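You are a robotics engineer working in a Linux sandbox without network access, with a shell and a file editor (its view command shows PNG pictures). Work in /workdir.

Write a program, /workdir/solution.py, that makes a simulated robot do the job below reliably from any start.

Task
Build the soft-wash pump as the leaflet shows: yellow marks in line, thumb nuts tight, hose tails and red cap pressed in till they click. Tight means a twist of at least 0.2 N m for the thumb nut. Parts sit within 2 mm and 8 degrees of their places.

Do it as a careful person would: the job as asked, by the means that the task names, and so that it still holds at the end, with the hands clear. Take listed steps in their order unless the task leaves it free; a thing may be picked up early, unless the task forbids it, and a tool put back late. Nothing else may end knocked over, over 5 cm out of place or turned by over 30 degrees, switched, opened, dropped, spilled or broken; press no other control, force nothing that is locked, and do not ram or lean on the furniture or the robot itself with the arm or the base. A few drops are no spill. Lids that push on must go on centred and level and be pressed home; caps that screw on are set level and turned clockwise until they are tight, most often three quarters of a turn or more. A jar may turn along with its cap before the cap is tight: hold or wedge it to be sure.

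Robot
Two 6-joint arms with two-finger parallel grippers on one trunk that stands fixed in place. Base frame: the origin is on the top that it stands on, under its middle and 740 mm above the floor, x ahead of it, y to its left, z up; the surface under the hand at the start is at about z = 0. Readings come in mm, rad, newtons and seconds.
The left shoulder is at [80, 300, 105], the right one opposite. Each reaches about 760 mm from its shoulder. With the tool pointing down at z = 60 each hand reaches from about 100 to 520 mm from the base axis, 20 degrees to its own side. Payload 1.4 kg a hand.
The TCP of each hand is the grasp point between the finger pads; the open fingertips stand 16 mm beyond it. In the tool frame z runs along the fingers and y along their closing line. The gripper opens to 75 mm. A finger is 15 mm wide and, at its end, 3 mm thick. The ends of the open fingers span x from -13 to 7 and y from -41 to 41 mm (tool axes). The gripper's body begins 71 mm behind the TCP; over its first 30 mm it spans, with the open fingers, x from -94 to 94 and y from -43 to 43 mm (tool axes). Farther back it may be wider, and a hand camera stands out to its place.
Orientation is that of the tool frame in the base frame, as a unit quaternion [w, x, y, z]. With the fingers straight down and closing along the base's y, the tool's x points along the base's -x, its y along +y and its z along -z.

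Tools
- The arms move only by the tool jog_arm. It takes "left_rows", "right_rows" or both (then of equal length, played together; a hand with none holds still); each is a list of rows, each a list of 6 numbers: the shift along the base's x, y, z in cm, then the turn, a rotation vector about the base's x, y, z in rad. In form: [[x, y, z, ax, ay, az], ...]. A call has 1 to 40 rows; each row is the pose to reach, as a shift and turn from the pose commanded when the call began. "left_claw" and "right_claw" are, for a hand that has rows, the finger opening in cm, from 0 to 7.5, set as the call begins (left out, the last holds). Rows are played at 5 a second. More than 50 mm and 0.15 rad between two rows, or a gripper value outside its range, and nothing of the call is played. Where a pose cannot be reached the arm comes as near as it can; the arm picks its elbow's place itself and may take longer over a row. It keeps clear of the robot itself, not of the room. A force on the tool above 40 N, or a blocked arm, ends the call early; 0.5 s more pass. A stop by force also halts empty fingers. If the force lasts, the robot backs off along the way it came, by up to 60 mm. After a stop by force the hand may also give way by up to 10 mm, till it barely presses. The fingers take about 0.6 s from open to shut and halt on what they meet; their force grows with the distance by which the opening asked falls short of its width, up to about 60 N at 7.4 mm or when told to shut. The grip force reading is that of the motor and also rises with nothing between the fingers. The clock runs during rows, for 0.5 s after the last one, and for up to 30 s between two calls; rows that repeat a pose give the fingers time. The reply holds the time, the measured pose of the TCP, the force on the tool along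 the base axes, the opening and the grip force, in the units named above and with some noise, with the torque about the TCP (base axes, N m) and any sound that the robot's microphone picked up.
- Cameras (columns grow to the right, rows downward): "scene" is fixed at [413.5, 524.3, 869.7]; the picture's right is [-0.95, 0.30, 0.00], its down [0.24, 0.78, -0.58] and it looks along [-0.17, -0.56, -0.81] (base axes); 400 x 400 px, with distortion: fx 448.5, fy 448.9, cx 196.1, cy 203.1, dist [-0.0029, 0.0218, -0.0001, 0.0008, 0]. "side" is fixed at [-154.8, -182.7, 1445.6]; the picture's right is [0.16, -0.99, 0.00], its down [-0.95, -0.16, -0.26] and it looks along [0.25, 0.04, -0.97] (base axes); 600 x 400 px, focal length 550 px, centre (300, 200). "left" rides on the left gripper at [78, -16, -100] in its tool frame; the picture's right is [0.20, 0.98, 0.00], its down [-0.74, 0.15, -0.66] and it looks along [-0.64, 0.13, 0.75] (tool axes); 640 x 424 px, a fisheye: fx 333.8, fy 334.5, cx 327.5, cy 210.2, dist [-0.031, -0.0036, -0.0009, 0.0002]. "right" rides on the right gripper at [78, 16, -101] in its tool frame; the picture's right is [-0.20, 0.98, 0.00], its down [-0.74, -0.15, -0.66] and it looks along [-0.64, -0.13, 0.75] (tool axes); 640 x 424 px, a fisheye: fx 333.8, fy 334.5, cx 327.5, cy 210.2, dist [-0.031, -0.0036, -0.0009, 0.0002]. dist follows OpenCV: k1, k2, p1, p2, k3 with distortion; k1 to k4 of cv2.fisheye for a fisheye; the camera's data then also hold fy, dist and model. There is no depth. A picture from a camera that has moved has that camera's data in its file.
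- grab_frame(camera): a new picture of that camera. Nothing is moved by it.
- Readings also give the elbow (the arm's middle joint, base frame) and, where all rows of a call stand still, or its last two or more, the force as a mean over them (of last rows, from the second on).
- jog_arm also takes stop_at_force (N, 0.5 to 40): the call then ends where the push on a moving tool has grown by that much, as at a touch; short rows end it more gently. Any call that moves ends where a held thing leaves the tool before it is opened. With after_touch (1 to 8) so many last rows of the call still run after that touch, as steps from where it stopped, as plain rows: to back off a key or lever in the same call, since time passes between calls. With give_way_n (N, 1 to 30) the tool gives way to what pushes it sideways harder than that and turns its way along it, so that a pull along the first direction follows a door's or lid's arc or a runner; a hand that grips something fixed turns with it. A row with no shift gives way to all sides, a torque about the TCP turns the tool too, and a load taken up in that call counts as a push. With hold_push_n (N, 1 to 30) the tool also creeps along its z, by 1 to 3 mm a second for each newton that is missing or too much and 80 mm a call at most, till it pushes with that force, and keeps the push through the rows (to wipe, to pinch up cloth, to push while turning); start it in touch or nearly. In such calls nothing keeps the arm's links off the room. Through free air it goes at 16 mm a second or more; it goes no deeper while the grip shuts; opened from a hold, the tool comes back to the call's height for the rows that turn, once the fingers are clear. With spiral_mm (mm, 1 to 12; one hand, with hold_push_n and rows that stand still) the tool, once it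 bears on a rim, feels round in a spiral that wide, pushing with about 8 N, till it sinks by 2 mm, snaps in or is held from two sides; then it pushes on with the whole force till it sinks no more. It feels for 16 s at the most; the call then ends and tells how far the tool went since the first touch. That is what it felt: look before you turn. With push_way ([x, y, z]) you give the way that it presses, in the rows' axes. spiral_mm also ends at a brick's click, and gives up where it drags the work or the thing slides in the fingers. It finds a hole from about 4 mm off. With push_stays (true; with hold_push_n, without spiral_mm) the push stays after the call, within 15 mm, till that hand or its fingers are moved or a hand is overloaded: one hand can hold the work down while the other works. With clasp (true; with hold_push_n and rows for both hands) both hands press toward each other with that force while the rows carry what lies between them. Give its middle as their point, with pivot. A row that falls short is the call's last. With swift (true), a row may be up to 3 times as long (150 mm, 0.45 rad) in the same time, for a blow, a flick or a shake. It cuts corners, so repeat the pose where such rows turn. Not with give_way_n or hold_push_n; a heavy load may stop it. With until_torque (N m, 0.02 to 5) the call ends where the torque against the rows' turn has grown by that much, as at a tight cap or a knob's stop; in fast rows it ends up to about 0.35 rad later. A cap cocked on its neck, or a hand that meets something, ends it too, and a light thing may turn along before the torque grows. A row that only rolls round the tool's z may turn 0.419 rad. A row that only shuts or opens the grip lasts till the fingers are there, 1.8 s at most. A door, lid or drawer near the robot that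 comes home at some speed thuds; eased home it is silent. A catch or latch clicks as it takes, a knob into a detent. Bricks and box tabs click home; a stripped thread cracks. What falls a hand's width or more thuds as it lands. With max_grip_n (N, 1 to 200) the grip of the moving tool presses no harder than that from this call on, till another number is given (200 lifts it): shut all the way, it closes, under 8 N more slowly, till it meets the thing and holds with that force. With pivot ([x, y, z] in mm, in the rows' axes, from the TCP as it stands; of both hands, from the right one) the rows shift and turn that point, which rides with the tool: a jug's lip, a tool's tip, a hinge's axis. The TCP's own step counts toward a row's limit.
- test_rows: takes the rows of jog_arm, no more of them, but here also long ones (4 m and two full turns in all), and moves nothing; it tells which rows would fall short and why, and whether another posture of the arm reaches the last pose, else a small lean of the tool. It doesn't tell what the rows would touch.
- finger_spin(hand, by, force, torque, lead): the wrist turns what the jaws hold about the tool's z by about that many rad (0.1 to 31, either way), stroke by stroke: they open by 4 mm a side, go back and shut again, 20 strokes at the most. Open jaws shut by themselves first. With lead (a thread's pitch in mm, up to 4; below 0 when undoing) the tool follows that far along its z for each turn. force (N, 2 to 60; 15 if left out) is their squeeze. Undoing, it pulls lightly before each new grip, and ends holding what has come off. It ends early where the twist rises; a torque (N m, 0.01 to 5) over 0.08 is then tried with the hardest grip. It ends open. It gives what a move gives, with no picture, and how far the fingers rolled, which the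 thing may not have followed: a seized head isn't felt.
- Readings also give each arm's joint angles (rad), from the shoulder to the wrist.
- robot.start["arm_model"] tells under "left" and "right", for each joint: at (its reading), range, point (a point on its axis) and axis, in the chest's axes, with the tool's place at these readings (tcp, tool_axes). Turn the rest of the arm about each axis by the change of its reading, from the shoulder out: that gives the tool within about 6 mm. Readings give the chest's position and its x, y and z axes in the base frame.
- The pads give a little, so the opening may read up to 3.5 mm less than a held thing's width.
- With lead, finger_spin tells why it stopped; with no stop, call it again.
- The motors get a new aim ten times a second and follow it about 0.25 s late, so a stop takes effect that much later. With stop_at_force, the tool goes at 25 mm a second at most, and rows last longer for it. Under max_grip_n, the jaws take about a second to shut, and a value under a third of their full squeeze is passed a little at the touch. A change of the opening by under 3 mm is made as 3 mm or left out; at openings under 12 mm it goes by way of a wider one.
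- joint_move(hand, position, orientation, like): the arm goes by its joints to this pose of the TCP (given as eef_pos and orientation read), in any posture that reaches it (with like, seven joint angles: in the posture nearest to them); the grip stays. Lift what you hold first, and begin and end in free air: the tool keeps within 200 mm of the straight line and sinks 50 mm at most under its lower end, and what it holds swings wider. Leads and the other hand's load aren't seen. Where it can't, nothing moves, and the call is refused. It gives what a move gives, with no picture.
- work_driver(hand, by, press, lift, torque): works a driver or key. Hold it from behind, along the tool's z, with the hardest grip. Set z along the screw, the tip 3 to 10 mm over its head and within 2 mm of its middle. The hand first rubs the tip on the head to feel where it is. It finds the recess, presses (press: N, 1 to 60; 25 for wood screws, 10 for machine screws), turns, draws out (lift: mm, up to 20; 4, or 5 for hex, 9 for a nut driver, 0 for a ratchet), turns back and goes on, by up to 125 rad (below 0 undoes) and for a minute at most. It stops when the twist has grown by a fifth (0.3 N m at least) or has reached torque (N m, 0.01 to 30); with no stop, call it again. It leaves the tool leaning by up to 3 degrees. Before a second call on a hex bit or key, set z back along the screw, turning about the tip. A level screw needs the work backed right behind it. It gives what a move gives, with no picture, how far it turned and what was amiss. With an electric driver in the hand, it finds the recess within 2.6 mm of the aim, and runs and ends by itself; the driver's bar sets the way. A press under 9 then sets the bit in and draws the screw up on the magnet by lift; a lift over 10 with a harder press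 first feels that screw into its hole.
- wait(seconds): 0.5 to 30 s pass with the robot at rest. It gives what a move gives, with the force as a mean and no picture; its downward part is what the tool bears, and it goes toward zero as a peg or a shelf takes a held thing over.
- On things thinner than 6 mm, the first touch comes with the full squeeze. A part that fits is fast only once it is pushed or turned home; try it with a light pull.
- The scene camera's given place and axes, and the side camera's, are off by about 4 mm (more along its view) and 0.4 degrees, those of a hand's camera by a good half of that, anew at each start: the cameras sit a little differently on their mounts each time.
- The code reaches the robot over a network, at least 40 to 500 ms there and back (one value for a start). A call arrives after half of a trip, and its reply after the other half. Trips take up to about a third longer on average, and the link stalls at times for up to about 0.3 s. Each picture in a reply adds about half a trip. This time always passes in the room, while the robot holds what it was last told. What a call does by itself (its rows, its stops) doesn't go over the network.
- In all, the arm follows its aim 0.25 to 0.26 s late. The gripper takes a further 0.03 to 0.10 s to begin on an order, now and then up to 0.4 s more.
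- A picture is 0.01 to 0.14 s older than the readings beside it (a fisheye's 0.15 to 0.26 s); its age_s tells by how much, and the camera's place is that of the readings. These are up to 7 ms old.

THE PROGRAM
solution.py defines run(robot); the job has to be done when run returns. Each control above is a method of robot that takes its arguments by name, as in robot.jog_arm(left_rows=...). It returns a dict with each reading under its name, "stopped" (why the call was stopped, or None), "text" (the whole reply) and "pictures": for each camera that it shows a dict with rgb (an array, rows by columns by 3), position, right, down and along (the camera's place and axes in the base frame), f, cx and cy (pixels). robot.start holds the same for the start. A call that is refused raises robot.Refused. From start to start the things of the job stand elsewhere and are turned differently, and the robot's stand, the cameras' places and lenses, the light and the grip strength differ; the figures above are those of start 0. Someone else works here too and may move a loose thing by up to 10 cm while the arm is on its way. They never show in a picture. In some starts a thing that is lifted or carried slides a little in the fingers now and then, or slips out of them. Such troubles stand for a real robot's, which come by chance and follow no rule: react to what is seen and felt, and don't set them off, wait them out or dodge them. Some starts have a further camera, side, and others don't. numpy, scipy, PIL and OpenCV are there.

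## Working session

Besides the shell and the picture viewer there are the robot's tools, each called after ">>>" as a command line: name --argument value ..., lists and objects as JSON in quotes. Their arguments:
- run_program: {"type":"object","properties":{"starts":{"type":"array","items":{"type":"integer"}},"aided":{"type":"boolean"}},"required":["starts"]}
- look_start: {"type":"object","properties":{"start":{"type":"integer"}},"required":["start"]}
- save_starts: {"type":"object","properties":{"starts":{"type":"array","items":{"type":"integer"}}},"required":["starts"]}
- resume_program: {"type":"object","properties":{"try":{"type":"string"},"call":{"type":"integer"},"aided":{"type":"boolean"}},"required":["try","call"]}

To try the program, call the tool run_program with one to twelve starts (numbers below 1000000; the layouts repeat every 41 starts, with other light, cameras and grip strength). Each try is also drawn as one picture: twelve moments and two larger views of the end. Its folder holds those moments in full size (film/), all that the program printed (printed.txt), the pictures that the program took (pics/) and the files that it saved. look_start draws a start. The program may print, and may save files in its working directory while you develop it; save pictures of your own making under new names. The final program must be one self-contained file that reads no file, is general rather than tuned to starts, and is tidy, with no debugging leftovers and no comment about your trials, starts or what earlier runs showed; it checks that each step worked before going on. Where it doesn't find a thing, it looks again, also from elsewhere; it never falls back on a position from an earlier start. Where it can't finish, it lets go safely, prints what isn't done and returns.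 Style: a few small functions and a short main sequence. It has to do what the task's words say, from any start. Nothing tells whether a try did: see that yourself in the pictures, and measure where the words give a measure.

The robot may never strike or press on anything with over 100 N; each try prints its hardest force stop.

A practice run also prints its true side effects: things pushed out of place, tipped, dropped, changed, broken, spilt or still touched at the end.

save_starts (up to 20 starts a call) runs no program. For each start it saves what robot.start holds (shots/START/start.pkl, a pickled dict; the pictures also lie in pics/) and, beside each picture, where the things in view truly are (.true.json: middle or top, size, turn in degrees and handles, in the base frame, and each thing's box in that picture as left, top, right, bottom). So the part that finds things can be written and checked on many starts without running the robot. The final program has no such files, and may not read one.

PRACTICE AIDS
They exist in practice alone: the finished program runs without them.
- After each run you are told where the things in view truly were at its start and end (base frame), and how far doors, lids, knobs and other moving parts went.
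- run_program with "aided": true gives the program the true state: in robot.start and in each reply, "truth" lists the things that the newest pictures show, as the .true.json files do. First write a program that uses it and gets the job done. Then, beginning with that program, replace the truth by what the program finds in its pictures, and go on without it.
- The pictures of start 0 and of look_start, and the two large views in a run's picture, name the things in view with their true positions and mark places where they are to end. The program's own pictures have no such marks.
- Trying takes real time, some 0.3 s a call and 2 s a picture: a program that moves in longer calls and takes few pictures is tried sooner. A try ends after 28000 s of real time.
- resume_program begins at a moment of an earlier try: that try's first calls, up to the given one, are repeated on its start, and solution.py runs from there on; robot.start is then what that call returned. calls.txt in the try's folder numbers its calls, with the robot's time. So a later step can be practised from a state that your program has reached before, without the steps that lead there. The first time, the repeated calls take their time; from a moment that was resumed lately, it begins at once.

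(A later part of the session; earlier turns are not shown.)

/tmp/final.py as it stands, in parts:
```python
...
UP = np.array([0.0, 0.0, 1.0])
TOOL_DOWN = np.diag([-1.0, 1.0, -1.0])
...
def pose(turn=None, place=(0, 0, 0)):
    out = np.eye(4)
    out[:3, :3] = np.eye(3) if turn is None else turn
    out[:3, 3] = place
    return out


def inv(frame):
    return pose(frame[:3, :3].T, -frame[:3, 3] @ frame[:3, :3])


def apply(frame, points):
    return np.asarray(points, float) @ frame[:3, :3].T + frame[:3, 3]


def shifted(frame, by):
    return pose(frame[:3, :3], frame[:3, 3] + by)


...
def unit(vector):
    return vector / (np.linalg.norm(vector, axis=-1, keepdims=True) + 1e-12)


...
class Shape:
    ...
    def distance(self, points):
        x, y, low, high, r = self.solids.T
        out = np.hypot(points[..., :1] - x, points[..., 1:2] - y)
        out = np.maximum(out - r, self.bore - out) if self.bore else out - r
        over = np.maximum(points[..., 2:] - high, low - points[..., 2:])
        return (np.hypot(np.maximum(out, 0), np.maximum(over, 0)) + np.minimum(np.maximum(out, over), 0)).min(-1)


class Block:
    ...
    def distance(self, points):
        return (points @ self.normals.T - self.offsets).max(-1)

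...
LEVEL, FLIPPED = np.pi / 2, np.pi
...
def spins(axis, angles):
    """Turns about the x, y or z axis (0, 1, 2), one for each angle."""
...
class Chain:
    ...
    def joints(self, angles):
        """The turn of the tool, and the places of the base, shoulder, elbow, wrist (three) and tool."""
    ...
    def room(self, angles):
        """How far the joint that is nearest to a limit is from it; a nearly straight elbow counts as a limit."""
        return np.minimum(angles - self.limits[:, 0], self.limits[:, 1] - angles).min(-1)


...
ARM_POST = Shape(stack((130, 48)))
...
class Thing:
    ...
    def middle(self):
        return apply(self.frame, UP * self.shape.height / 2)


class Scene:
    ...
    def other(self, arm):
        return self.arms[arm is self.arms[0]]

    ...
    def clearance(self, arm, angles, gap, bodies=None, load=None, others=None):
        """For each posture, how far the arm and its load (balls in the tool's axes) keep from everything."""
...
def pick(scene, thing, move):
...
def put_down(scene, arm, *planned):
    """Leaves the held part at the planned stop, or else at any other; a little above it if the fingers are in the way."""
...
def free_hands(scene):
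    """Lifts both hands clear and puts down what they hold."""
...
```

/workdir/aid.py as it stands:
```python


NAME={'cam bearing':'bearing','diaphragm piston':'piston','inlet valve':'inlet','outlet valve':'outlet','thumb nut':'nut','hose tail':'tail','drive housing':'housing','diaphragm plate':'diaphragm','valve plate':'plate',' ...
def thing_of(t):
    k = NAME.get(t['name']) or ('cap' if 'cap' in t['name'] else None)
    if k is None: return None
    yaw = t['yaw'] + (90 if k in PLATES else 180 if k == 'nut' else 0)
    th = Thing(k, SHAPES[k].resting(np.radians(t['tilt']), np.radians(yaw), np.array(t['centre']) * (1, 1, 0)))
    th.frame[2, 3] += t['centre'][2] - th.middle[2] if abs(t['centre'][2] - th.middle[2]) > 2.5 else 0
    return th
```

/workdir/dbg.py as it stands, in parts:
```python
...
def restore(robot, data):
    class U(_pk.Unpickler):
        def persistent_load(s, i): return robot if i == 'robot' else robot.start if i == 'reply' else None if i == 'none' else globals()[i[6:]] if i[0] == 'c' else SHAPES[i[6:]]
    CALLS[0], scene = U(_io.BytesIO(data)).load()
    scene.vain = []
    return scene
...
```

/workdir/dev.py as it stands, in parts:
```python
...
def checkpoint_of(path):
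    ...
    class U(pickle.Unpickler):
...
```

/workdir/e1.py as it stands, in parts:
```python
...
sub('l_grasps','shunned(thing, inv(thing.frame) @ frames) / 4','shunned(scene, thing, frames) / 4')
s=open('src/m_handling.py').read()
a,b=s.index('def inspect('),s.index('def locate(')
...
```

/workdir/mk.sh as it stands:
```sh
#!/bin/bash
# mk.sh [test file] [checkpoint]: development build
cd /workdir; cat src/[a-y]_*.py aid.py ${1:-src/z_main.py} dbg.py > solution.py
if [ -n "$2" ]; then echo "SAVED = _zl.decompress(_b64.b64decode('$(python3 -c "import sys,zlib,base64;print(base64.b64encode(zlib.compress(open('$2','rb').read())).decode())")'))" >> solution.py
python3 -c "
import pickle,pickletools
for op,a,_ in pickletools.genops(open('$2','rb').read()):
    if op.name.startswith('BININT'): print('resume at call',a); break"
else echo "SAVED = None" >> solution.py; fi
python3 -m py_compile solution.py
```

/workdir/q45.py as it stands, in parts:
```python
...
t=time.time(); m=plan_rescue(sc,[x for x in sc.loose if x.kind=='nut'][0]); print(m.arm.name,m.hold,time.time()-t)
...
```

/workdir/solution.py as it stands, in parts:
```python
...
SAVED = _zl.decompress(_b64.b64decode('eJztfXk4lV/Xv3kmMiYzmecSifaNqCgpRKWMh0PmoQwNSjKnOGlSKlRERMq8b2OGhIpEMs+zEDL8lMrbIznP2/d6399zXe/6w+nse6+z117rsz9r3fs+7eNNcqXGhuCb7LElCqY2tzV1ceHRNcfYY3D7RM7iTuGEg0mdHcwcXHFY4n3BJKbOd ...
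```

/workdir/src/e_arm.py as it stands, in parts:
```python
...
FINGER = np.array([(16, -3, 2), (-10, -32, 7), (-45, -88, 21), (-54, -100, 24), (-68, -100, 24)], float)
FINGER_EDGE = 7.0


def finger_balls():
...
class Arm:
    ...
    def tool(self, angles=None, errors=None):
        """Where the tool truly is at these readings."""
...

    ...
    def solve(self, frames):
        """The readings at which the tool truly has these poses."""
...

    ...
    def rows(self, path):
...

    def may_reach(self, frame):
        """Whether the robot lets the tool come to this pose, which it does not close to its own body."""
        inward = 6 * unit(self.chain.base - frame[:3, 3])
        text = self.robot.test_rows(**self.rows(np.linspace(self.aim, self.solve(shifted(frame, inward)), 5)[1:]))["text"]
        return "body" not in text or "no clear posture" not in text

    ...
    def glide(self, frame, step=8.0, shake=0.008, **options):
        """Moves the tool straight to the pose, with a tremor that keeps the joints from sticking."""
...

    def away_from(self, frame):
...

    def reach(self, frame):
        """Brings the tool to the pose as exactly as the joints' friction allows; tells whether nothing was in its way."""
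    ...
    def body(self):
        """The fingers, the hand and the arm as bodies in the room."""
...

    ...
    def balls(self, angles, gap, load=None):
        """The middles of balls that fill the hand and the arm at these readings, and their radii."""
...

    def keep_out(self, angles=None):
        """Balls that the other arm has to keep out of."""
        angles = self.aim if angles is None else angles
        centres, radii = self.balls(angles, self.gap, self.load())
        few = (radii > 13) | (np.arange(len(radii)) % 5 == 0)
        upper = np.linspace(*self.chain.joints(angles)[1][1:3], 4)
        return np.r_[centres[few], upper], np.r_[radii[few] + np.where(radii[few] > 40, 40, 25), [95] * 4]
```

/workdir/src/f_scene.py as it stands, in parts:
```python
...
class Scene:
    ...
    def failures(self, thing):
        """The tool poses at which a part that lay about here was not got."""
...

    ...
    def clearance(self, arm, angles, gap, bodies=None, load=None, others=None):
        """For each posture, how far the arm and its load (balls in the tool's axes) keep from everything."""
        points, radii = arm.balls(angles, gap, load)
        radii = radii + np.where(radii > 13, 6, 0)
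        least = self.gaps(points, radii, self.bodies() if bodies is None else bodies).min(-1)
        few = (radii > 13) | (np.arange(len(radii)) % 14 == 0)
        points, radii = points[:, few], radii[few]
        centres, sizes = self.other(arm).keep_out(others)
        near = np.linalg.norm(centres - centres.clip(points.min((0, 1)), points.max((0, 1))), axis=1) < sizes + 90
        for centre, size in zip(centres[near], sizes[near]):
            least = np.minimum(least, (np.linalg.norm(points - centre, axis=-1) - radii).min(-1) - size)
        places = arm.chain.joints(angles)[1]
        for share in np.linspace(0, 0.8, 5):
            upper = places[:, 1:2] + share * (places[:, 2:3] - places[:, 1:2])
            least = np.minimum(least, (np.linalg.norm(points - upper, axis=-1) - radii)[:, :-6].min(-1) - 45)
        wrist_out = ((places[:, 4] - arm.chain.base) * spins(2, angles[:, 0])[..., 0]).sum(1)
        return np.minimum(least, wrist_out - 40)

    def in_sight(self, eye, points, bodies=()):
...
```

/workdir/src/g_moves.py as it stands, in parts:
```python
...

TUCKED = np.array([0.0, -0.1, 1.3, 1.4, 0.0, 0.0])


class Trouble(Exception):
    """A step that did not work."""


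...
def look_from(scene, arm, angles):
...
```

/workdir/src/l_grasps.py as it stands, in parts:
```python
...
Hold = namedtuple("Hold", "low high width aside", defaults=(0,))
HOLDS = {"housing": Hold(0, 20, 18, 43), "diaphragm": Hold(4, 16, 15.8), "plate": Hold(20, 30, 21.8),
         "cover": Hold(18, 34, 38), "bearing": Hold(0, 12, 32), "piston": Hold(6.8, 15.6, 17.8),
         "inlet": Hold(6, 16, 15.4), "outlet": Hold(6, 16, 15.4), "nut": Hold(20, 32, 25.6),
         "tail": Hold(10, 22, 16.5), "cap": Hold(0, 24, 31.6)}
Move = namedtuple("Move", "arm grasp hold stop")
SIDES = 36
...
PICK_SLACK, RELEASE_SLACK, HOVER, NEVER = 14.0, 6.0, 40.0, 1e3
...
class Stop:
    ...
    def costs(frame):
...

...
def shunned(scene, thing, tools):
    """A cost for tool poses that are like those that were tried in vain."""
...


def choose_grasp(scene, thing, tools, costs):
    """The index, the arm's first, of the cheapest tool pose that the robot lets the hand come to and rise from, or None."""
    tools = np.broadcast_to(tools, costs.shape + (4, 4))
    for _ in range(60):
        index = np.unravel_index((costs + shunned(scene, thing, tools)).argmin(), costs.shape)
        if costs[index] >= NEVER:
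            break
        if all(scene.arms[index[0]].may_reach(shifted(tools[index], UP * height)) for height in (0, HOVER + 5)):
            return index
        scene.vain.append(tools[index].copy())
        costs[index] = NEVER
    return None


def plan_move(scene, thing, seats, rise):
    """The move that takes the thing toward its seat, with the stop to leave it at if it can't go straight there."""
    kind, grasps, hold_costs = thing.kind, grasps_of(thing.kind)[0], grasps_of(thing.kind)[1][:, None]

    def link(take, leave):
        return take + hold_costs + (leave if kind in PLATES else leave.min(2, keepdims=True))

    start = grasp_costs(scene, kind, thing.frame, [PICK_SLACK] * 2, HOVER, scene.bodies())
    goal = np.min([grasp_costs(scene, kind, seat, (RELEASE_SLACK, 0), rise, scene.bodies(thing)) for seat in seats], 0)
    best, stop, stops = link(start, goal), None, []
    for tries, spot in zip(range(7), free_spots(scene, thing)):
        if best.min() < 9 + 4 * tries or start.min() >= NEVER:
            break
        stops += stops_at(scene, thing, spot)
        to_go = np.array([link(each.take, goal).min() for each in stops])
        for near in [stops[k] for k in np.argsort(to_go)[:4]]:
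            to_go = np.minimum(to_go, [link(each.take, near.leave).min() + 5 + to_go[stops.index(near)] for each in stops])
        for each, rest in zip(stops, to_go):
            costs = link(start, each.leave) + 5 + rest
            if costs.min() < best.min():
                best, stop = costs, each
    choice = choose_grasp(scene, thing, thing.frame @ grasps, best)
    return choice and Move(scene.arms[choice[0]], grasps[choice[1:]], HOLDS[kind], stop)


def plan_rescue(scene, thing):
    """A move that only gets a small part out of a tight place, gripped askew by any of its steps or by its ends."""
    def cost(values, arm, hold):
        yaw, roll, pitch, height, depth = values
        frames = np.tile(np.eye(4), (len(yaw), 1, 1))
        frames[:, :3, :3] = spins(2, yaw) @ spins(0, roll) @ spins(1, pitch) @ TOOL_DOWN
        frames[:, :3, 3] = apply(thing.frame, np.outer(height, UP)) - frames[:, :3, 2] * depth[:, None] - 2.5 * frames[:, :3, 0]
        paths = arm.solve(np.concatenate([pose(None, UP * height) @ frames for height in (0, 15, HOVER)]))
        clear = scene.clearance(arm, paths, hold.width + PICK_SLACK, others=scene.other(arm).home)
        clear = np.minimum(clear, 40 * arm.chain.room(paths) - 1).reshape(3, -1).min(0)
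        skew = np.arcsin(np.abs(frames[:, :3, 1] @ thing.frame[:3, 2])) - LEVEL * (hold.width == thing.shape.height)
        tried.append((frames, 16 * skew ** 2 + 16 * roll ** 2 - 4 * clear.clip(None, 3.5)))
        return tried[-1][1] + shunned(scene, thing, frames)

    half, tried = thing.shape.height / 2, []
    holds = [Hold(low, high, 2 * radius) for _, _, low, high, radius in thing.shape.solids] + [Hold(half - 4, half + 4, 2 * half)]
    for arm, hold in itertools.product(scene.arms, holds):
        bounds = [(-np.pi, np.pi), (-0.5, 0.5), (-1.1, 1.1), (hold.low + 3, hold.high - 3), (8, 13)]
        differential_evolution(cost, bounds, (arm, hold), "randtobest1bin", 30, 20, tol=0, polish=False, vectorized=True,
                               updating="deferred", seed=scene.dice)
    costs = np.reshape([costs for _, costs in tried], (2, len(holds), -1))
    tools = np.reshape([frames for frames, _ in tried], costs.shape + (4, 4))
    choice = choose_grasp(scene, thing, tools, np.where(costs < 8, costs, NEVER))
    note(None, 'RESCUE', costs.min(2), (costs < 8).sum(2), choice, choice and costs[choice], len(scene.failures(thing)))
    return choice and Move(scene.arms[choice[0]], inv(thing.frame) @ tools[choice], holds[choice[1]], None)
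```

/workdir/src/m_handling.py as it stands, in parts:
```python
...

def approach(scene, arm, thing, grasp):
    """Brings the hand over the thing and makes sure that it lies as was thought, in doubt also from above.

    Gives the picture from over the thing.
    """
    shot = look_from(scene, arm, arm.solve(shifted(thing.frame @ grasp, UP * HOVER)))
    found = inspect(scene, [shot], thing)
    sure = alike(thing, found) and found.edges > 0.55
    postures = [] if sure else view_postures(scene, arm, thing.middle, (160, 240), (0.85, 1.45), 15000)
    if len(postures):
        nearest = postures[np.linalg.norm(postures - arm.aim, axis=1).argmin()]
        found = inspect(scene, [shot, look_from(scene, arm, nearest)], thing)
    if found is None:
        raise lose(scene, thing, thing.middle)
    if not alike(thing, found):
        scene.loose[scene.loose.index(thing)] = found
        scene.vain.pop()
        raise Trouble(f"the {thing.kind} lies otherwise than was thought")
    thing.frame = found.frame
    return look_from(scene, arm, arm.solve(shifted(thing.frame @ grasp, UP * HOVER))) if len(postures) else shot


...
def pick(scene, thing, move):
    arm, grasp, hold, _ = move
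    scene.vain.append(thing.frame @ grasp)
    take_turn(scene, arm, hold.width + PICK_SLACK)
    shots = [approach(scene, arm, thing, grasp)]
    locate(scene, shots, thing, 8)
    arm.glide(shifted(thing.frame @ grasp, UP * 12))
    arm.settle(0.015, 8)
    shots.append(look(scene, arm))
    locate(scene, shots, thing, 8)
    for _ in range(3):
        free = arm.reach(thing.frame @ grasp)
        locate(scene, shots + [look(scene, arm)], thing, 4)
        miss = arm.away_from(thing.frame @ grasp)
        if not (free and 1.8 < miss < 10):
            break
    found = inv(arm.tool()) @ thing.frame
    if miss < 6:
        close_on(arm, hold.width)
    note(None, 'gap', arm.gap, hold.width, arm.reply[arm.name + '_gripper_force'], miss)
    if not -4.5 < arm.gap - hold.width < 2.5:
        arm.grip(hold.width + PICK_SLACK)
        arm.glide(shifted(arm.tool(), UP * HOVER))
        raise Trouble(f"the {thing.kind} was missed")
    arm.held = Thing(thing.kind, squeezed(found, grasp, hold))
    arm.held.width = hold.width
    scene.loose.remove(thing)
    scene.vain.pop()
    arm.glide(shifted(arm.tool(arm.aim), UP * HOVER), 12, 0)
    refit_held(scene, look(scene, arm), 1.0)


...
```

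```bash
cd /workdir; cat q45.py | head -40; cat > q48.py <<'E'
from dev import *
scene=checkpoint_of('runs/045_start328/cp_12.pkl'); rng=np.random.default_rng(0)
thing=min((t for t in scene.loose if t.kind=='nut'),key=lambda t:t.middle[0]); print(thing.middle,thing.frame[:3,2],[a.chain.base for a in scene.arms])
def margins(arm,q,gap):
    p,r=arm.balls(q,gap); p,r=p[:,:-6],r[:-6]
    own=(ARM_POST.distance(p-arm.chain.base)-r).min(-1); oth=(ARM_POST.distance(p-scene.other(arm).chain.base)-r).min(-1)
    pl=arm.chain.joints(q)[1]
    up=np.min([(np.linalg.norm(p-(pl[:,1:2]+s*(pl[:,2:3]-pl[:,1:2])),axis=-1)-r).min(-1)-45 for s in np.linspace(0,.8,5)],0)
    return np.array([own-32,oth-50,up-22])
holds=[Hold(0,20,12),Hold(20,32,25.3),Hold(12,20,32)]
for arm,hold,slack in itertools.product(scene.arms,holds,(14,)):
    N=100000
    v=rng.uniform((-np.pi,-.6,-1.4,hold.low+3,8),(np.pi,.6,1.4,hold.high-3,13),(N,5)); yaw,roll,pitch,height,depth=v.T
    f=np.tile(np.eye(4),(N,1,1)); f[:,:3,:3]=spins(2,yaw)@spins(0,roll)@spins(1,pitch)@TOOL_DOWN
    f[:,:3,3]=apply(thing.frame,np.outer(height,UP))-f[:,:3,2]*depth[:,None]-2.5*f[:,:3,0]
    skew=np.arcsin(np.abs(f[:,:3,1]@thing.frame[:3,2]))-LEVEL*(hold.width==32)
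    ok=(np.abs(skew)<.6)&(arm.chain.room(arm.solve(f))>.03); f,v,skew=f[ok][:4000],v[ok][:4000],skew[ok][:4000]
    if not len(f): continue
    way=-f[:,:3,2]; qs=[]
    for h in (0,15,HOVER):
        g=f.copy(); g[:,:3,3]+=way*h; qs.append(arm.solve(g))
    gap=hold.width+slack
    clear=np.min([np.minimum(scene.clearance(arm,a,gap,others=scene.other(arm).home),40*arm.chain.room(a)-1) for a in qs],0)
    m=np.array([margins(arm,a,gap) for a in qs]); mm=m.min((0,1))
    ok=clear>.8; print(arm.name,hold.width,len(f),ok.sum())
    for i in np.flatnonzero(ok)[np.argsort(-mm[ok])][:4]: print('  ',v[i],round(skew[i],2),round(clear[i],1),m[:,:,i].min(0).round(),m[:,:,i].min(1).round(),qs[0][i].round(1),f[i,:3,2])
E
python3 q48.py
```

```text
from dev import *
sc=checkpoint_of('runs/045_start328/cp_14.pkl')
sc.robot.test_rows=lambda **k:{'text':'ok'}
def note(*a,**k): print(*a)
t=time.time(); m=plan_rescue(sc,[x for x in sc.loose if x.kind=='nut'][0]); print(m.arm.name,m.hold,time.time()-t)
th=[x for x in sc.loose if x.kind=='cap'][0]; m=plan_move(sc,th,release_frames(sc,STEPS[15])[:1],rise_over(STEPS[15])); print(m.arm.name,m.grasp.shape, sc.arms[0].may_pass([TUCKED,TUCKED]))
[ 100.55 -226.6    12.65] [ 0.03 -1.    0.  ] [array([ 60. , 299.9,   0. ]), array([  60. , -300.1,    0. ])]
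left 12 4000 26
   [-1.75 -0.59 -0.92  3.62 10.98] 0.18 1.5 [246. -13. 227.] [-13.  -0.  21.] [-1.2  0.6  1.8 -0.   0.8 -0.1] [-0.48 -0.72 -0.5 ]
   [-1.84 -0.56 -0.9   3.81  9.28] 0.25 1.2 [254. -14. 228.] [-14.  -2.  19.] [-1.2  0.7  1.7  0.1  0.8  0. ] [-0.53 -0.67 -0.53]
   [-1.44 -0.58 -0.7   3.67 12.19] 0.08 2.7 [245. -15. 218.] [-15.  -4.  15.] [-1.3  0.6  1.7  0.1  0.6 -0.2] [-0.33 -0.69 -0.64]
   [-1.38 -0.53 -0.79  3.72 12.3 ] 0.13 3.1 [241. -16. 228.] [-16.  -4.  16.] [-1.3  0.5  1.9 -0.1  0.4 -0.3] [-0.22 -0.77 -0.61]
left 25.3 4000 0
left 32 4000 0
right 12 4000 76
   [ 1.77  0.5   0.31  3.04 12.67] 0.15 3.7 [  3. 223.   7.] [ 3. 11. 24.] [ 1.1  0.1  2.3  1.2 -0.2 -0.7] [-0.39 -0.39 -0.83]
   [ 1.92  0.54 -0.    3.38 10.39] 0.27 2.7 [  1. 277.   9.] [ 1.  6. 15.] [ 1.  -0.   2.4  1.2 -0.4 -1. ] [-0.48 -0.17 -0.86]
   [ 1.98  0.49  0.52  3.3  11.31] 0.33 1.3 [  1. 163.  20.] [ 1. 10. 27.] [ 1.4  0.3  2.3  1.2 -0.1 -0.7] [-0.18 -0.62 -0.76]
   [ 1.89  0.47 -0.05  3.88  8.36] 0.26 1.5 [  1. 287.   2.] [ 1.  4. 11.] [ 1.  -0.1  2.5  1.1 -0.4 -1. ] [-0.45 -0.09 -0.89]
right 25.3 4000 40
   [ 1.63  0.44  0.13 25.94 12.03] 0.03 1.8 [-19. 301. -11.] [-19. -15.  -6.] [ 0.9 -0.1  2.5  1.2 -0.3 -0.8] [-0.42 -0.15 -0.9 ]
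   [ 1.93  0.46  0.13 23.07 12.64] 0.29 2.0 [-20. 264. -11.] [-20. -14.  -4.] [ 1.1 -0.1  2.5  1.2 -0.2 -0.9] [-0.36 -0.28 -0.89]
   [ 1.86  0.43  0.1  23.47 10.88] 0.23 1.0 [-21. 279. -14.] [-21. -16.  -7.] [ 1.  -0.1  2.5  1.2 -0.2 -0.9] [-0.37 -0.21 -0.9 ]
   [ 1.76  0.39  0.11 25.83 12.27] 0.15 3.1 [-21. 287. -15.] [-21. -17.  -9.] [ 1.  -0.2  2.5  1.1 -0.2 -0.8] [-0.35 -0.18 -0.92]
right 32 4000 12
   [ 0.01 -0.03  0.26 15.04 11.31] -0.04 1.1 [-20. 380. -20.] [-20. -20. -17.] [ 0.5 -0.3  2.6  1.1 -0.1  0.6] [-0.25 -0.03 -0.97]
   [-0.18 -0.38  0.09 15.87 12.94] -0.44 1.9 [-21. 307. -17.] [-21. -15.  -6.] [ 0.8 -0.2  2.5  1.2  0.1  1.1] [-0.16 -0.35 -0.92]
   [-0.22 -0.39  0.05 15.3  11.36] -0.46 1.1 [-21. 300. -18.] [-21. -15.  -6.] [ 0.9 -0.2  2.5  1.2  0.1  1.1] [-0.13 -0.36 -0.92]
   [-0.39 -0.4  -0.41 15.83 12.29] -0.58 1.1 [-22. 240. -18.] [-22. -17.  -7.] [ 1.3 -0.2  2.5  1.3  0.3  1.7] [ 0.23 -0.48 -0.84]
```

```bash
cd /workdir; cp -r src /tmp/src_048; python3 - <<'E'
import re
def sub(f,a,b,n=1):
    s=open(f).read(); assert s.count(a)>=1,(f,a); open(f,'w').write(s.replace(a,b) if n==0 else s.replace(a,b,n))
g='src/l_grasps.py'
sub(g,'Move = namedtuple("Move", "arm grasp hold stop")','''# An arm's grasp in the part's axes, the way by which the hand draws off, and the stop to leave the part at, if any.
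Move = namedtuple("Move", "arm grasp hold way stop")''')
s=open(g).read()
a=s.index('def choose_grasp'); b=s.index('def plan_move')
s=s[:a]+'''def ranked(scene, thing, tools, costs):
    """The indices of the cheapest tool poses, the arm's first. One that is passed over counts as tried in vain."""
    tools = np.broadcast_to(tools, costs.shape + (4, 4))
    for _ in range(60):
        index = np.unravel_index((costs + shunned(scene, thing, tools)).argmin(), costs.shape)
        if costs[index] >= NEVER:
            return
        yield index
        scene.vain.append(tools[index].copy())
        costs[index] = NEVER


def tool_at(thing, move, back=0.0):
    return shifted(thing.frame @ move.grasp, move.way * back)


def first_allowed(scene, thing, moves):
    """The first move that the robot allows with the fingers opened for it, or None."""
    for move in moves:
        take_turn(scene, move.arm, move.hold.width + PICK_SLACK)
        if all(move.arm.may_reach(tool_at(thing, move, back)) for back in (0, HOVER + 5)):
            return move
    return None


'''+s[b:]
s=s.replace('''    choice = choose_grasp(scene, thing, thing.frame @ grasps, best)
    return choice and Move(scene.arms[choice[0]], grasps[choice[1:]], HOLDS[kind], stop)
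''','''    return first_allowed(scene, thing, (Move(scene.arms[k[0]], grasps[k[1:]], HOLDS[kind], UP, stop)
                                        for k in ranked(scene, thing, thing.frame @ grasps, best)))
''')
s=s.replace('''        paths = arm.solve(np.concatenate([pose(None, UP * height) @ frames for height in (0, 15, HOVER)]))
''','''        paths = arm.solve(np.concatenate([frames @ pose(None, -UP * back) for back in (0, 15, HOVER)]))
''')
s=s.replace('''        tried.append((frames, 16 * skew ** 2 + 16 * roll ** 2 - 4 * clear.clip(None, 3.5)))
''','''        leeway = scene.leeway(arm, paths, hold.width + PICK_SLACK).reshape(3, -1).min(0)
        merit = 4 * clear.clip(None, 3.5) + 0.5 * leeway.clip(None, 10) - 16 * skew ** 2 - 16 * roll ** 2
        tried.append((frames, np.where(clear > -1, 0, 50) - merit))
''')
a=s.index('    choice = choose_grasp(scene, thing, tools, np.where')
s=s[:a]+'''    note(None, 'RESCUE', costs.min(2), (costs < 16).sum(2), len(scene.failures(thing)))
    return first_allowed(scene, thing, (Move(scene.arms[k[0]], inv(thing.frame) @ tools[k], holds[k[1]], -tools[k][:3, 2], None)
                                        for k in ranked(scene, thing, tools, np.where(costs < 16, costs, NEVER))))
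'''
open(g,'w').write(s)

f='src/f_scene.py'
sub(f,'''        places = arm.chain.joints(angles)[1]
        for share in np.linspace(0, 0.8, 5):
            upper = places[:, 1:2] + share * (places[:, 2:3] - places[:, 1:2])
            least = np.minimum(least, (np.linalg.norm(points - upper, axis=-1) - radii)[:, :-6].min(-1) - 45)
        wrist_out = ((places[:, 4] - arm.chain.base) * spins(2, angles[:, 0])[..., 0]).sum(1)
        return np.minimum(least, wrist_out - 40)
''','''        wrist_out = ((arm.chain.joints(angles)[1][:, 4] - arm.chain.base) * spins(2, angles[:, 0])[..., 0]).sum(1)
        return np.min([least, wrist_out - 40, arm.from_upper_arm(angles, points[:, :-6], radii[:-6])], 0)

    def leeway(self, arm, angles, gap):
        """How far the hand stays out of the room that the robot keeps free round its feet and the upper arm."""
        points, radii = arm.balls(angles, gap)
        points, radii = points[:, :-6], radii[:-6]
        own, other = ((ARM_POST.distance(points - each.chain.base) - radii).min(-1) for each in (arm, self.other(arm)))
        return np.min([own - 32, other - 50, arm.from_upper_arm(angles, points, radii) - 22], 0)
''')
e='src/e_arm.py'
sub(e,'''    def keep_out(self''','''    def from_upper_arm(self, angles, points, radii):
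        """For each posture, how far the nearest of its balls is from the upper arm."""
        places = self.chain.joints(angles)[1]
        upper = [places[:, 1:2] + share * (places[:, 2:3] - places[:, 1:2]) for share in np.linspace(0, 0.8, 5)]
        return np.min([(np.linalg.norm(points - each, axis=-1) - radii).min(-1) for each in upper], 0) - 45

    def keep_out(self''')
m='src/m_handling.py'
sub(m,'def approach(scene, arm, thing, grasp):','def approach(scene, thing, move):')
sub(m,'''    shot = look_from(scene, arm, arm.solve(shifted(thing.frame @ grasp, UP * HOVER)))
''','''    arm = move.arm
    shot = look_from(scene, arm, arm.solve(tool_at(thing, move, HOVER)))
''')
sub(m,'arm.solve(shifted(thing.frame @ grasp, UP * HOVER))) if len','arm.solve(tool_at(thing, move, HOVER))) if len')
sub(m,'''    arm, grasp, hold, _ = move
    scene.vain.append(thing.frame @ grasp)
    take_turn(scene, arm, hold.width + PICK_SLACK)
    shots = [approach(scene, arm, thing, grasp)]
''','''    """Grips the thing with the hand that was readied for the move, and lifts it."""
    arm, grasp, hold, way, _ = move
    scene.vain.append(tool_at(thing, move))
    shots = [approach(scene, thing, move)]
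''')
sub(m,'arm.glide(shifted(thing.frame @ grasp, UP * 12))','arm.glide(tool_at(thing, move, 12))')
sub(m,'arm.reach(thing.frame @ grasp)','arm.reach(tool_at(thing, move))')
sub(m,'arm.away_from(thing.frame @ grasp)','arm.away_from(tool_at(thing, move))')
sub(m,'arm.glide(shifted(arm.tool(), UP * HOVER))\n        raise','arm.glide(shifted(arm.tool(), way * HOVER))\n        raise')
sub(m,'arm.glide(shifted(arm.tool(arm.aim), UP * HOVER), 12, 0)','arm.glide(shifted(arm.tool(arm.aim), way * HOVER), 12, 0)')
E
grep -n "pick(\|plan_move\|Move(\|approach(" src/*.py
cat > q45.py <<'E'
from dev import *
sc=checkpoint_of('runs/045_start328/cp_12.pkl')
sc.robot.test_rows=lambda **k:{'text':'ok'}
def note(*a,**k): print(*a)
def take_turn(*a): pass
th=min((t for t in sc.loose if t.kind=='nut'),key=lambda t:t.middle[0])
for _ in range(3):
    t=time.time(); m=plan_rescue(sc,th); q=m.arm.solve(np.array([tool_at(th,m,b) for b in (0,15,40)]))
    print(m.arm.name,m.hold,m.way,sc.leeway(m.arm,q,m.hold.width+14),sc.clearance(m.arm,q,m.hold.width+14),(inv(m.grasp))[:3,2:].T,time.time()-t); sc.vain.append(tool_at(th,m))
E
python3 q45.py
```

```text
src/l_grasps.py:132:def plan_move(scene, thing, seats, rise):
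src/l_grasps.py:153:    return first_allowed(scene, thing, (Move(scene.arms[k[0]], grasps[k[1:]], HOLDS[kind], UP, stop)
src/l_grasps.py:182:    return first_allowed(scene, thing, (Move(scene.arms[k[0]], inv(thing.frame) @ tools[k], holds[k[1]], -tools[k][:3, 2], None)
src/m_handling.py:37:def approach(scene, thing, move):
src/m_handling.py:78:def pick(scene, thing, move):
src/m_handling.py:82:    shots = [approach(scene, thing, move)]
src/n_seating.py:213:        move = plan_move(scene, thing, release_frames(scene, seat)[:3 if seat.kind in PLATES else 1], rise_over(seat))
src/n_seating.py:219:        pick(scene, thing, move or rescue)Traceback (most recent call last):
  File "/workdir/q45.py", line 8, in <module>
    t=time.time(); m=plan_rescue(sc,th); q=m.arm.solve(np.array([tool_at(th,m,b) for b in (0,15,40)]))
                     ~~~~~~~~~~~^^^^^^^
  File "<string>", line 1681, in plan_rescue
  File "<string>", line 1625, in first_allowed
  File "<string>", line 909, in take_turn
  File "<string>", line 904, in park
  File "<string>", line 893, in travel
  File "<string>", line 612, in sweep
  File "<string>", line 590, in play
AttributeError: 'FakeRobot' object has no attribute 'jog_arm'
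```

```bash
cd /workdir; python3 - <<'E'
g='src/l_grasps.py'; s=open(g).read()
s=s.replace('''        merit = 4 * clear.clip(None, 3.5) + 0.5 * leeway.clip(None, 10) - 16 * skew ** 2 - 16 * roll ** 2
        tried.append((frames, np.where(clear > -1, 0, 50) - merit))
''','''        tried.append((frames, 16 * skew ** 2 + 16 * roll ** 2 - 4 * clear.clip(None, 3.5) + 0.5 * (10 - leeway).clip(0)))
''').replace('costs < 16','costs < 8')
open(g,'w').write(s)
E
sed -i 's/^def take_turn.*/import dev; dev.take_turn=lambda *a:0; dev.note=lambda *a,**k:print(*a)/' q45.py; python3 q45.py
```

```text
None RESCUE [[-0.12 43.48 31.96]
 [-7.33  2.37  1.35]] [[ 338    0    0]
 [1305  729   79]] 0
right Hold(low=np.float64(0.0), high=np.float64(20.0), width=np.float64(12.0), aside=0) [0.21 0.56 0.8 ] [ 2.83 10.32 15.58] [ 4.3  11.45 27.86] [[ 0.81  0.19  0.55]
 [-0.04 -0.6  11.16]] 16.805591344833374
None RESCUE [[ 0.33 56.56 32.53]
 [-6.86  2.47  2.43]] [[ 221    0    0]
 [1382 1071   37]] 1
right Hold(low=np.float64(0.0), high=np.float64(20.0), width=np.float64(12.0), aside=0) [0.48 0.04 0.87] [ 2.4   4.27 10.76] [ 5.05 10.83  4.76] [[ 0.98  0.22  0.02]
 [-0.83 -0.75 12.78]] 15.466293811798096
None RESCUE [[ 0.17 50.29 31.61]
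 [-7.02  2.34  2.27]] [[ 105    0    0]
 [1357  698   19]] 2
left Hold(low=np.float64(0.0), high=np.float64(20.0), width=np.float64(12.0), aside=0) [0.3  0.76 0.58] [-12.81  -0.65  19.64] [-34.35 -26.4   -8.8 ] [[-0.66  0.09  0.74]
 [ 4.64 -0.29 10.4 ]] 15.568556547164917
```

```bash
cd /workdir; ./mk.sh "" runs/045_start328/cp_12.pkl; cat tr.sh
```

```text
resume at call 620
#!/bin/bash
# tr.sh RUN pattern lines : notes from the last PLAN before the trouble
awk -v p="$2" '/PLAN/{buf=""} {buf=buf"\n"$0} $0~"TROUBLE.*"p{print buf; exit}' runs/$1/notes.txt | grep -v "miss \|stops so\|guesses\|CHECKPOINT\| pump \| part \|best tool" | sed 's/  */ /g' | cut -c1-${4:-130} | head -${3:-50}
```

>>> resume_program --try "045_start328" --call 620

```text
start 328: the program ran to its end; ended at 2667 s after 514 calls; force stops 0; side effects: none; picture: runs/049_start328/film.png
truly, at the start (base frame, mm): cam bearing middle [169.0, -188.0, 6.0], turned 81.0 degrees; drive housing middle [132.0, -71.0, 10.0], turned -18.0 degrees; diaphragm plate middle [184.0, 131.0, 8.0], turned -32.0 degrees; diaphragm piston middle [439.0, -160.0, 8.0], turned -177.0 degrees; inlet valve middle [90.0, -172.0, 8.0], turned -23.0 degrees; diaphragm piston middle [249.0, -56.0, 8.0], turned -21.0 degrees; inlet valve middle [205.0, -330.0, 8.0], turned 149.0 degrees; diaphragm piston middle [297.0, -492.0, 8.0], turned 52.0 degrees; inlet valve middle [218.0, -169.0, 8.0], turned 17.0 degrees; valve plate middle [419.0, 39.0, 15.0], turned -80.0 degrees; outlet valve middle [290.0, 22.0, 8.0], turned 2.0 degrees; pump cover middle [357.0, 222.0, 22.0], turned 23.0 degrees; thumb nut middle [385.0, -214.0, 13.0], turned -133.0 degrees; thumb nut middle [114.0, -223.0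, 13.0], turned 93.0 degrees; thumb nut middle [303.0, -468.0, 13.0], turned -104.0 degrees; hose tail middle [530.0, -379.0, 8.0], turned 0.0 degrees
truly, at the end (base frame, mm): drive housing middle [354.0, -115.0, 112.0], turned -89.0 degrees; diaphragm plate middle [354.0, -115.0, 130.0], turned -90.0 degrees; valve plate middle [354.0, -115.0, 141.0], turned -89.0 degrees; pump cover middle [355.0, -115.0, 168.0], turned -90.0 degrees; thumb nut middle [398.0, -114.0, 180.0], turned 143.0 degrees; thumb nut middle [333.0, -152.0, 180.0], turned 103.0 degrees; thumb nut middle [333.0, -78.0, 180.0], turned -55.0 degrees; hose tail middle [373.0, -83.0, 186.0], turned 57.0 degrees; hose tail middle [373.0, -147.0, 186.0], turned -121.0 degrees; pressure cap middle [355.0, -115.0, 195.0], turned 73.0 degrees; pump motor middle [355.0, -115.0, 90.0], turned -90.0 degrees
The pump is built.
```

```bash
cd /workdir; grep -n "PLAN\|TROUBLE\|RESCUE\|route\|body\|gap \|CHECK" runs/049_start328/notes.txt | cut -c1-200 | head -50
```

```text
1:c620 RESCUE [[-0.1 43.5 32. ]
4:c632 PLAN nut left [ 100.5 -226.6   12.7] None
10:c640   ! left hand out of reach, approached as far as the arm can: row 2 (row 2: the arm would meet the robot's body; short by 3.0 mm and 0.0 rad)
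11:c641   ! left hand out of reach, approached as far as the arm can: row 2 (row 2: the arm would meet the robot's body; short by 4.0 mm and 0.017 rad)
14:c644 gap 10.10 12.00 55.20 1.92
17:c657 PLAN nut right [ 374.3 -224.6   12.7] None
28:c673 gap 24.60 25.60 55.20 1.77
35:c679 CHECKPOINT hover13
79:c749 CHECKPOINT 13
80:c753 PLAN nut right [ 283.2 -477.2   12.7] None
96:c775 gap 24.60 25.60 57.50 2.09
103:c781 CHECKPOINT hover14
146:c850 CHECKPOINT 14
147:c854 PLAN nut right [225.    0.   12.7] None
156:c866 gap 24.60 25.60 57.90 0.29
163:c872 CHECKPOINT hover15
206:c941 CHECKPOINT 15
207:c945 PLAN cap right [ 211.5 -275.9   12. ] None
215:c955 gap 30.60 31.60 57.70 1.68
222:c961 CHECKPOINT hover16
238:c975 CHECKPOINT 16
239:c980 PLAN tail right [ 172.4 -396.2    8.4] None
248:c993 gap 15.40 16.50 58.90 2.61
255:c999 CHECKPOINT hover17
289:c1040 CHECKPOINT 17
290:c1044 PLAN tail right [ 514.3 -391.5    8.4] [ 227.1 -275.7   11.3]
299:c1056 gap 15.40 16.50 60.50 1.48
302:c1069 PLAN tail left [ 225.  -255.     8.4] None
311:c1081 gap 15.40 16.50 57.20 1.27
318:c1089 CHECKPOINT hover18
352:c1131 CHECKPOINT 18
```

```bash
cd /workdir; python3 - <<'E'
def sub(f,a,b):
    s=open(f).read(); assert s.count(a)==1,(f,a); open(f,'w').write(s.replace(a,b))
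sub('src/e_arm.py','''    def may_reach(self, frame):
        """Whether the robot lets the tool come to this pose, which it does not close to its own body."""
        inward = 6 * unit(self.chain.base - frame[:3, 3])
''','''    def may_reach(self, frame, spare):
        """Whether the robot lets the tool come to this pose with so much to spare, which it does not near its own body."""
        inward = spare * unit(self.chain.base - frame[:3, 3])
''')
g='src/l_grasps.py'
sub(g,'def first_allowed(scene, thing, moves):','def first_allowed(scene, thing, moves, spare):')
sub(g,'may_reach(tool_at(thing, move, back))','may_reach(tool_at(thing, move, back), spare)')
sub(g,'''    return first_allowed(scene, thing, (Move(scene.arms[k[0]], grasps[k[1:]], HOLDS[kind], UP, stop)
                                        for k in ranked(scene, thing, thing.frame @ grasps, best)))
''','''    moves = (Move(scene.arms[k[0]], grasps[k[1:]], HOLDS[kind], UP, stop)
             for k in ranked(scene, thing, thing.frame @ grasps, best))
    return first_allowed(scene, thing, moves, 6)
''')
sub(g,'''    return first_allowed(scene, thing, (Move(scene.arms[k[0]], inv(thing.frame) @ tools[k], holds[k[1]], -tools[k][:3, 2], None)
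                                        for k in ranked(scene, thing, tools, np.where(costs < 8, costs, NEVER))))
''','''    moves = (Move(scene.arms[k[0]], inv(thing.frame) @ tools[k], holds[k[1]], -tools[k][:3, 2], None)
             for k in ranked(scene, thing, tools, np.where(costs < 8, costs, NEVER)))
    return first_allowed(scene, thing, moves, 0)
''')
E
grep -n may_reach src/*.py
cat > t_body2.py <<'E'

def run(robot):
    scene = restore(robot, SAVED)
    thing = min((t for t in scene.loose if t.kind == 'nut'), key=lambda t: t.middle[0])
    _t = robot.r.test_rows
    def t(**o):
        r = _t(**o); note(None, 'TEST', list(o), r['text'][:330]); return r
    robot.test_rows = t
    for _ in range(4):
        try:
            if _: free_hands(scene)
            thing = min((t for t in scene.loose if t.kind == 'nut'), key=lambda t: t.middle[0])
            m = plan_rescue(scene, thing); print(m.arm.name, m.hold, m.way)
            pick(scene, thing, m); put_down(scene, m.arm); print('done'); break
        except Trouble as e: print(e); note(None, 'TROUBLE', e)
E
./mk.sh t_body2.py runs/045_start328/cp_12.pkl
```

```text
src/e_arm.py:111:    def may_reach(self, frame, spare):
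src/l_grasps.py:127:        if all(move.arm.may_reach(tool_at(thing, move, back), spare) for back in (0, HOVER + 5)):
resume at call 620
```

>>> resume_program --try "045_start328" --call 620

```text
start 328: the program ran to its end; ended at 1304 s after 32 calls; force stops 0; side effects: none; picture: runs/050_start328/film.png
truly, at the start (base frame, mm): cam bearing middle [169.0, -188.0, 6.0], turned 81.0 degrees; drive housing middle [132.0, -71.0, 10.0], turned -18.0 degrees; diaphragm plate middle [184.0, 131.0, 8.0], turned -32.0 degrees; diaphragm piston middle [439.0, -160.0, 8.0], turned -177.0 degrees; inlet valve middle [90.0, -172.0, 8.0], turned -23.0 degrees; diaphragm piston middle [249.0, -56.0, 8.0], turned -21.0 degrees; inlet valve middle [205.0, -330.0, 8.0], turned 149.0 degrees; diaphragm piston middle [297.0, -492.0, 8.0], turned 52.0 degrees; inlet valve middle [218.0, -169.0, 8.0], turned 17.0 degrees; valve plate middle [419.0, 39.0, 15.0], turned -80.0 degrees; outlet valve middle [290.0, 22.0, 8.0], turned 2.0 degrees; pump cover middle [357.0, 222.0, 22.0], turned 23.0 degrees; thumb nut middle [385.0, -214.0, 13.0], turned -133.0 degrees; thumb nut middle [114.0, -223.0, 13.0], turned 93.0 degrees; thumb nut middle [303.0, -468.0, 13.0], turned -104.0 degrees; hose tail middle [530.0, -379.0, 8.0], turned 0.0 degrees
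truly, at the end (base frame, mm): drive housing middle [354.0, -115.0, 112.0], turned -90.0 degrees; diaphragm plate middle [354.0, -115.0, 130.0], turned -90.0 degrees; valve plate middle [355.0, -116.0, 141.0], turned -90.0 degrees; pump cover middle [355.0, -115.0, 168.0], turned -90.0 degrees; thumb nut middle [385.0, -214.0, 13.0], turned -133.0 degrees; thumb nut middle [232.0, 10.0, 13.0], turned 151.0 degrees; thumb nut middle [303.0, -468.0, 13.0], turned -104.0 degrees; hose tail middle [530.0, -379.0, 8.0], turned 0.0 degrees; hose tail middle [189.0, -391.0, 8.0], turned 30.0 degrees; pressure cap middle [225.0, -268.0, 12.0], turned 15.0 degrees; pump motor middle [355.0, -115.0, 90.0], turned -90.0 degrees; pump leaflet middle [604.0, -107.0, 133.0], turned -94.0 degrees
left Hold(low=np.float64(0.0), high=np.float64(20.0), width=np.float64(12.0), aside=0) [0.3 0.7 0.6]
done
```

```bash
cd /workdir; cut -c1-380 runs/050_start328/notes.txt | head -50
```

```text
c620 RESCUE [[-0.1 43.5 32. ]
 [-7.3  2.4  1.3]] [[ 338    0    0]
 [1305  729   79]] 0
c623 TEST ['right_rows'] right hand would fall short: row 3, 4 (row 3: the arm would meet the robot's body; short by 15.0 mm and 0.192 rad; no clear posture reaches the last pose from here)
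c625 TEST ['right_rows'] right hand would fall short: row 3, 4 (row 3: the arm would meet the robot's body; short by 59.0 mm and 0.698 rad; no clear posture reaches the last pose from here)
c628 TEST ['left_rows'] every row is in reach
c628 TEST ['left_rows'] every row is in reach
c631 guesses nut 90 e0.68 f0.95 a190 =1.58; nut 90 e0.69 f0.94 a182 =1.54; nut 71 e0.67 f0.96 a169 =1.38;
c631 #0 INSPECT nut nut [ 1.3 -1.1 -1.6] 0.95 0.68 0.95
c631 #0 locate nut [-0.  -0.2 -0.2  0.1  0.   0. ] sh 0.67/152
c634 #1 locate nut [-0.8 -1.8 -0.4 -0.2 -0.   1.2] sh 0.68/299
c635 miss [ 0.6 -3.3 -0.2 -0.3 -0.4  0.3] [0.4 0.7 2. ]
c636   ! left hand out of reach, approached as far as the arm can: row 2 (row 2: the arm would meet the robot's body; short by 3.0 mm and 0.0 rad)
c637   ! left hand out of reach, approached as far as the arm can: row 2 (row 2: the arm would meet the robot's body; short by 5.0 mm and 0.017 rad)
c638 #2 locate nut [-0.2 -1.2 -0.2  0.3  0.  -0.1] sh 0.71/440
c639 gentle -1.40
c640 gap 10.10 12.00 55.20 1.73
c642 #3 held [ 1.  -1.3  0.7  0.8  1.2  0.7] sh 0.25/81 sh 0.67/81
c642 best tool 0.53
```

```bash
cd /workdir; python3 - <<'E'
def sub(f,a,b):
    s=open(f).read(); assert s.count(a)==1,(f,a); open(f,'w').write(s.replace(a,b))
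sub('src/e_arm.py','''        inward = spare * unit(self.chain.base - frame[:3, 3])
        text = self.robot.test_rows(**self.rows(np.linspace(self.aim, self.solve(shifted(frame, inward)), 5)[1:]))["text"]
''','''        goal = self.solve(shifted(frame, spare * unit(self.chain.base - frame[:3, 3])))
        over = np.r_[goal[0], TUCKED[1:5], goal[5]]
        text = self.robot.test_rows(**self.rows([*np.linspace(self.aim, over, 4)[1:], *np.linspace(over, goal, 7)[1:]]))["text"]
''')
sub('src/g_moves.py','''TUCKED = np.array([0.0, -0.1, 1.3, 1.4, 0.0, 0.0])


class Trouble''','''class Trouble''')
sub('src/e_arm.py','''FINGER_EDGE = 7.0
''','''FINGER_EDGE = 7.0
TUCKED = np.array([0.0, -0.1, 1.3, 1.4, 0.0, 0.0])
''')
E
head -8 src/g_moves.py; ./mk.sh t_body2.py runs/045_start328/cp_12.pkl
```

```text
# ---------------------------------------------------------------- moving about

class Trouble(Exception):
    """A step that did not work."""


resume at call 620
```

>>> resume_program --try "045_start328" --call 620

```text
start 328: the program ran to its end; ended at 1305 s after 38 calls; force stops 0; side effects: none; picture: runs/051_start328/film.png
truly, at the start (base frame, mm): cam bearing middle [169.0, -188.0, 6.0], turned 81.0 degrees; drive housing middle [132.0, -71.0, 10.0], turned -18.0 degrees; diaphragm plate middle [184.0, 131.0, 8.0], turned -32.0 degrees; diaphragm piston middle [439.0, -160.0, 8.0], turned -177.0 degrees; inlet valve middle [90.0, -172.0, 8.0], turned -23.0 degrees; diaphragm piston middle [249.0, -56.0, 8.0], turned -21.0 degrees; inlet valve middle [205.0, -330.0, 8.0], turned 149.0 degrees; diaphragm piston middle [297.0, -492.0, 8.0], turned 52.0 degrees; inlet valve middle [218.0, -169.0, 8.0], turned 17.0 degrees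; valve plate middle [419.0, 39.0, 15.0], turned -80.0 degrees; outlet valve middle [290.0, 22.0, 8.0], turned 2.0 degrees; pump cover middle [357.0, 222.0, 22.0], turned 23.0 degrees; thumb nut middle [385.0, -214.0, 13.0], turned -133.0 degrees; thumb nut middle [114.0, -223.0, 13.0], turned 93.0 degrees; thumb nut middle [303.0, -468.0, 13.0], turned -104.0 degrees; hose tail middle [530.0, -379.0, 8.0], turned 0.0 degrees
truly, at the end (base frame, mm): drive housing middle [354.0, -115.0, 112.0], turned -90.0 degrees; diaphragm plate middle [354.0, -115.0, 130.0], turned -90.0 degrees; valve plate middle [355.0, -116.0, 141.0], turned -90.0 degrees; pump cover middle [355.0, -115.0, 168.0], turned -90.0 degrees; thumb nut middle [385.0, -214.0, 13.0], turned -133.0 degrees; thumb nut middle [230.0, 9.0, 13.0], turned -86.0 degrees; thumb nut middle [303.0, -468.0, 13.0], turned -104.0 degrees; hose tail middle [530.0, -379.0, 8.0], turned 0.0 degrees; hose tail middle [189.0, -391.0, 8.0], turned 30.0 degrees; pressure cap middle [225.0, -268.0, 12.0], turned 15.0 degrees; pump motor middle [355.0, -115.0, 90.0], turned -90.0 degrees; pump leaflet middle [604.0, -107.0, 133.0], turned -94.0 degrees
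right Hold(low=np.float64(12.0), high=np.float64(20.0), width=np.float64(32.0), aside=0) [0.3 0.  1. ]
done
```

```bash
cd /workdir; cut -c1-300 runs/051_start328/notes.txt | head -50
```

```text
c620 RESCUE [[-0.1 43.5 32. ]
 [-7.3  2.4  1.3]] [[ 338    0    0]
 [1305  729   79]] 0
c623 TEST ['right_rows'] right hand would fall short: row 9 (row 9: the arm would meet the robot's body; short by 52.0 mm and 5.55 rad; no clear posture reaches the last pose from here)
c625 TEST ['right_rows'] right hand would fall short: row 9 (row 9: the arm would meet the robot's body; short by 16.0 mm and 0.035 rad; no clear posture reaches the last pose from here)
c628 TEST ['left_rows'] left hand would fall short: row 9 (row 9: the arm would meet the robot's body; short by 6.0 mm and 0.017 rad; no clear posture reaches the last pose from here; it does with the tool turned by [0.052, -0.157, 0.192] rad about the base axes)
c630 TEST ['right_rows'] right hand would fall short: row 9 (row 9: the arm would meet the robot's body; short by 27.0 mm and 0.052 rad; no clear posture reaches the last pose from here)
c632 TEST ['right_rows'] every row is in reach
c632 TEST ['right_rows'] every row is in reach
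c635 guesses nut 90 e0.74 f0.86 a505 =1.62; nut 90 e0.72 f0.86 a510 =1.59; nut 90 e0.72 f0.86 a486 =1.47;
c635 #0 INSPECT nut nut [1.5 0.6 1.5] 0.54 0.74 0.86
c635 #0 locate nut [-0.  -0.   0.5  0.   0.   0. ] sh 0.74/148
c638 #1 locate nut [-0.1  0.4  0.4 -0.  -0.  -0.1] sh 0.64/298
c639 miss [-1.   1.5 -1.6 -0.   0.3  0. ] [0.8 0.2 1.5]
c641 miss [-0.4  0.8 -0.1 -0.   0.   0.2] [ 1.   1.2 -0.3]
c642 #2 locate nut [-0.   0.1  1.  -0.  -0.   0.4] sh 0.65/446
c643 gentle 0.00
c644 gap 31.30 32.00 55.60 1.32
c646 #3 held [ 0.5  1.7  0.3 -0.2 -0.   0.6] sh 0.53/101 sh 0.67/101
c646 best tool 0.04
```

```bash
cd /workdir; cp src/f_scene.py /tmp/f_scene_leeway.py; cp /tmp/src_048/f_scene.py src/f_scene.py; python3 - <<'E'
def sub(f,a,b):
    s=open(f).read(); assert s.count(a)==1,(f,a); open(f,'w').write(s.replace(a,b))
s=open('src/e_arm.py').read(); a=s.index('    def from_upper_arm'); b=s.index('    def keep_out'); open('src/e_arm.py','w').write(s[:a]+s[b:])
sub('src/l_grasps.py','''        leeway = scene.leeway(arm, paths, hold.width + PICK_SLACK).reshape(3, -1).min(0)
''','')
sub('src/l_grasps.py',' + 0.5 * (10 - leeway).clip(0)','')
E
sed -i 's/    _t = robot.r.test_rows/    _t = robot.r.test_rows; scene.dice = np.random.default_rng(5)/' t_body2.py; ./mk.sh t_body2.py runs/045_start328/cp_12.pkl
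```

```text
resume at call 620
```

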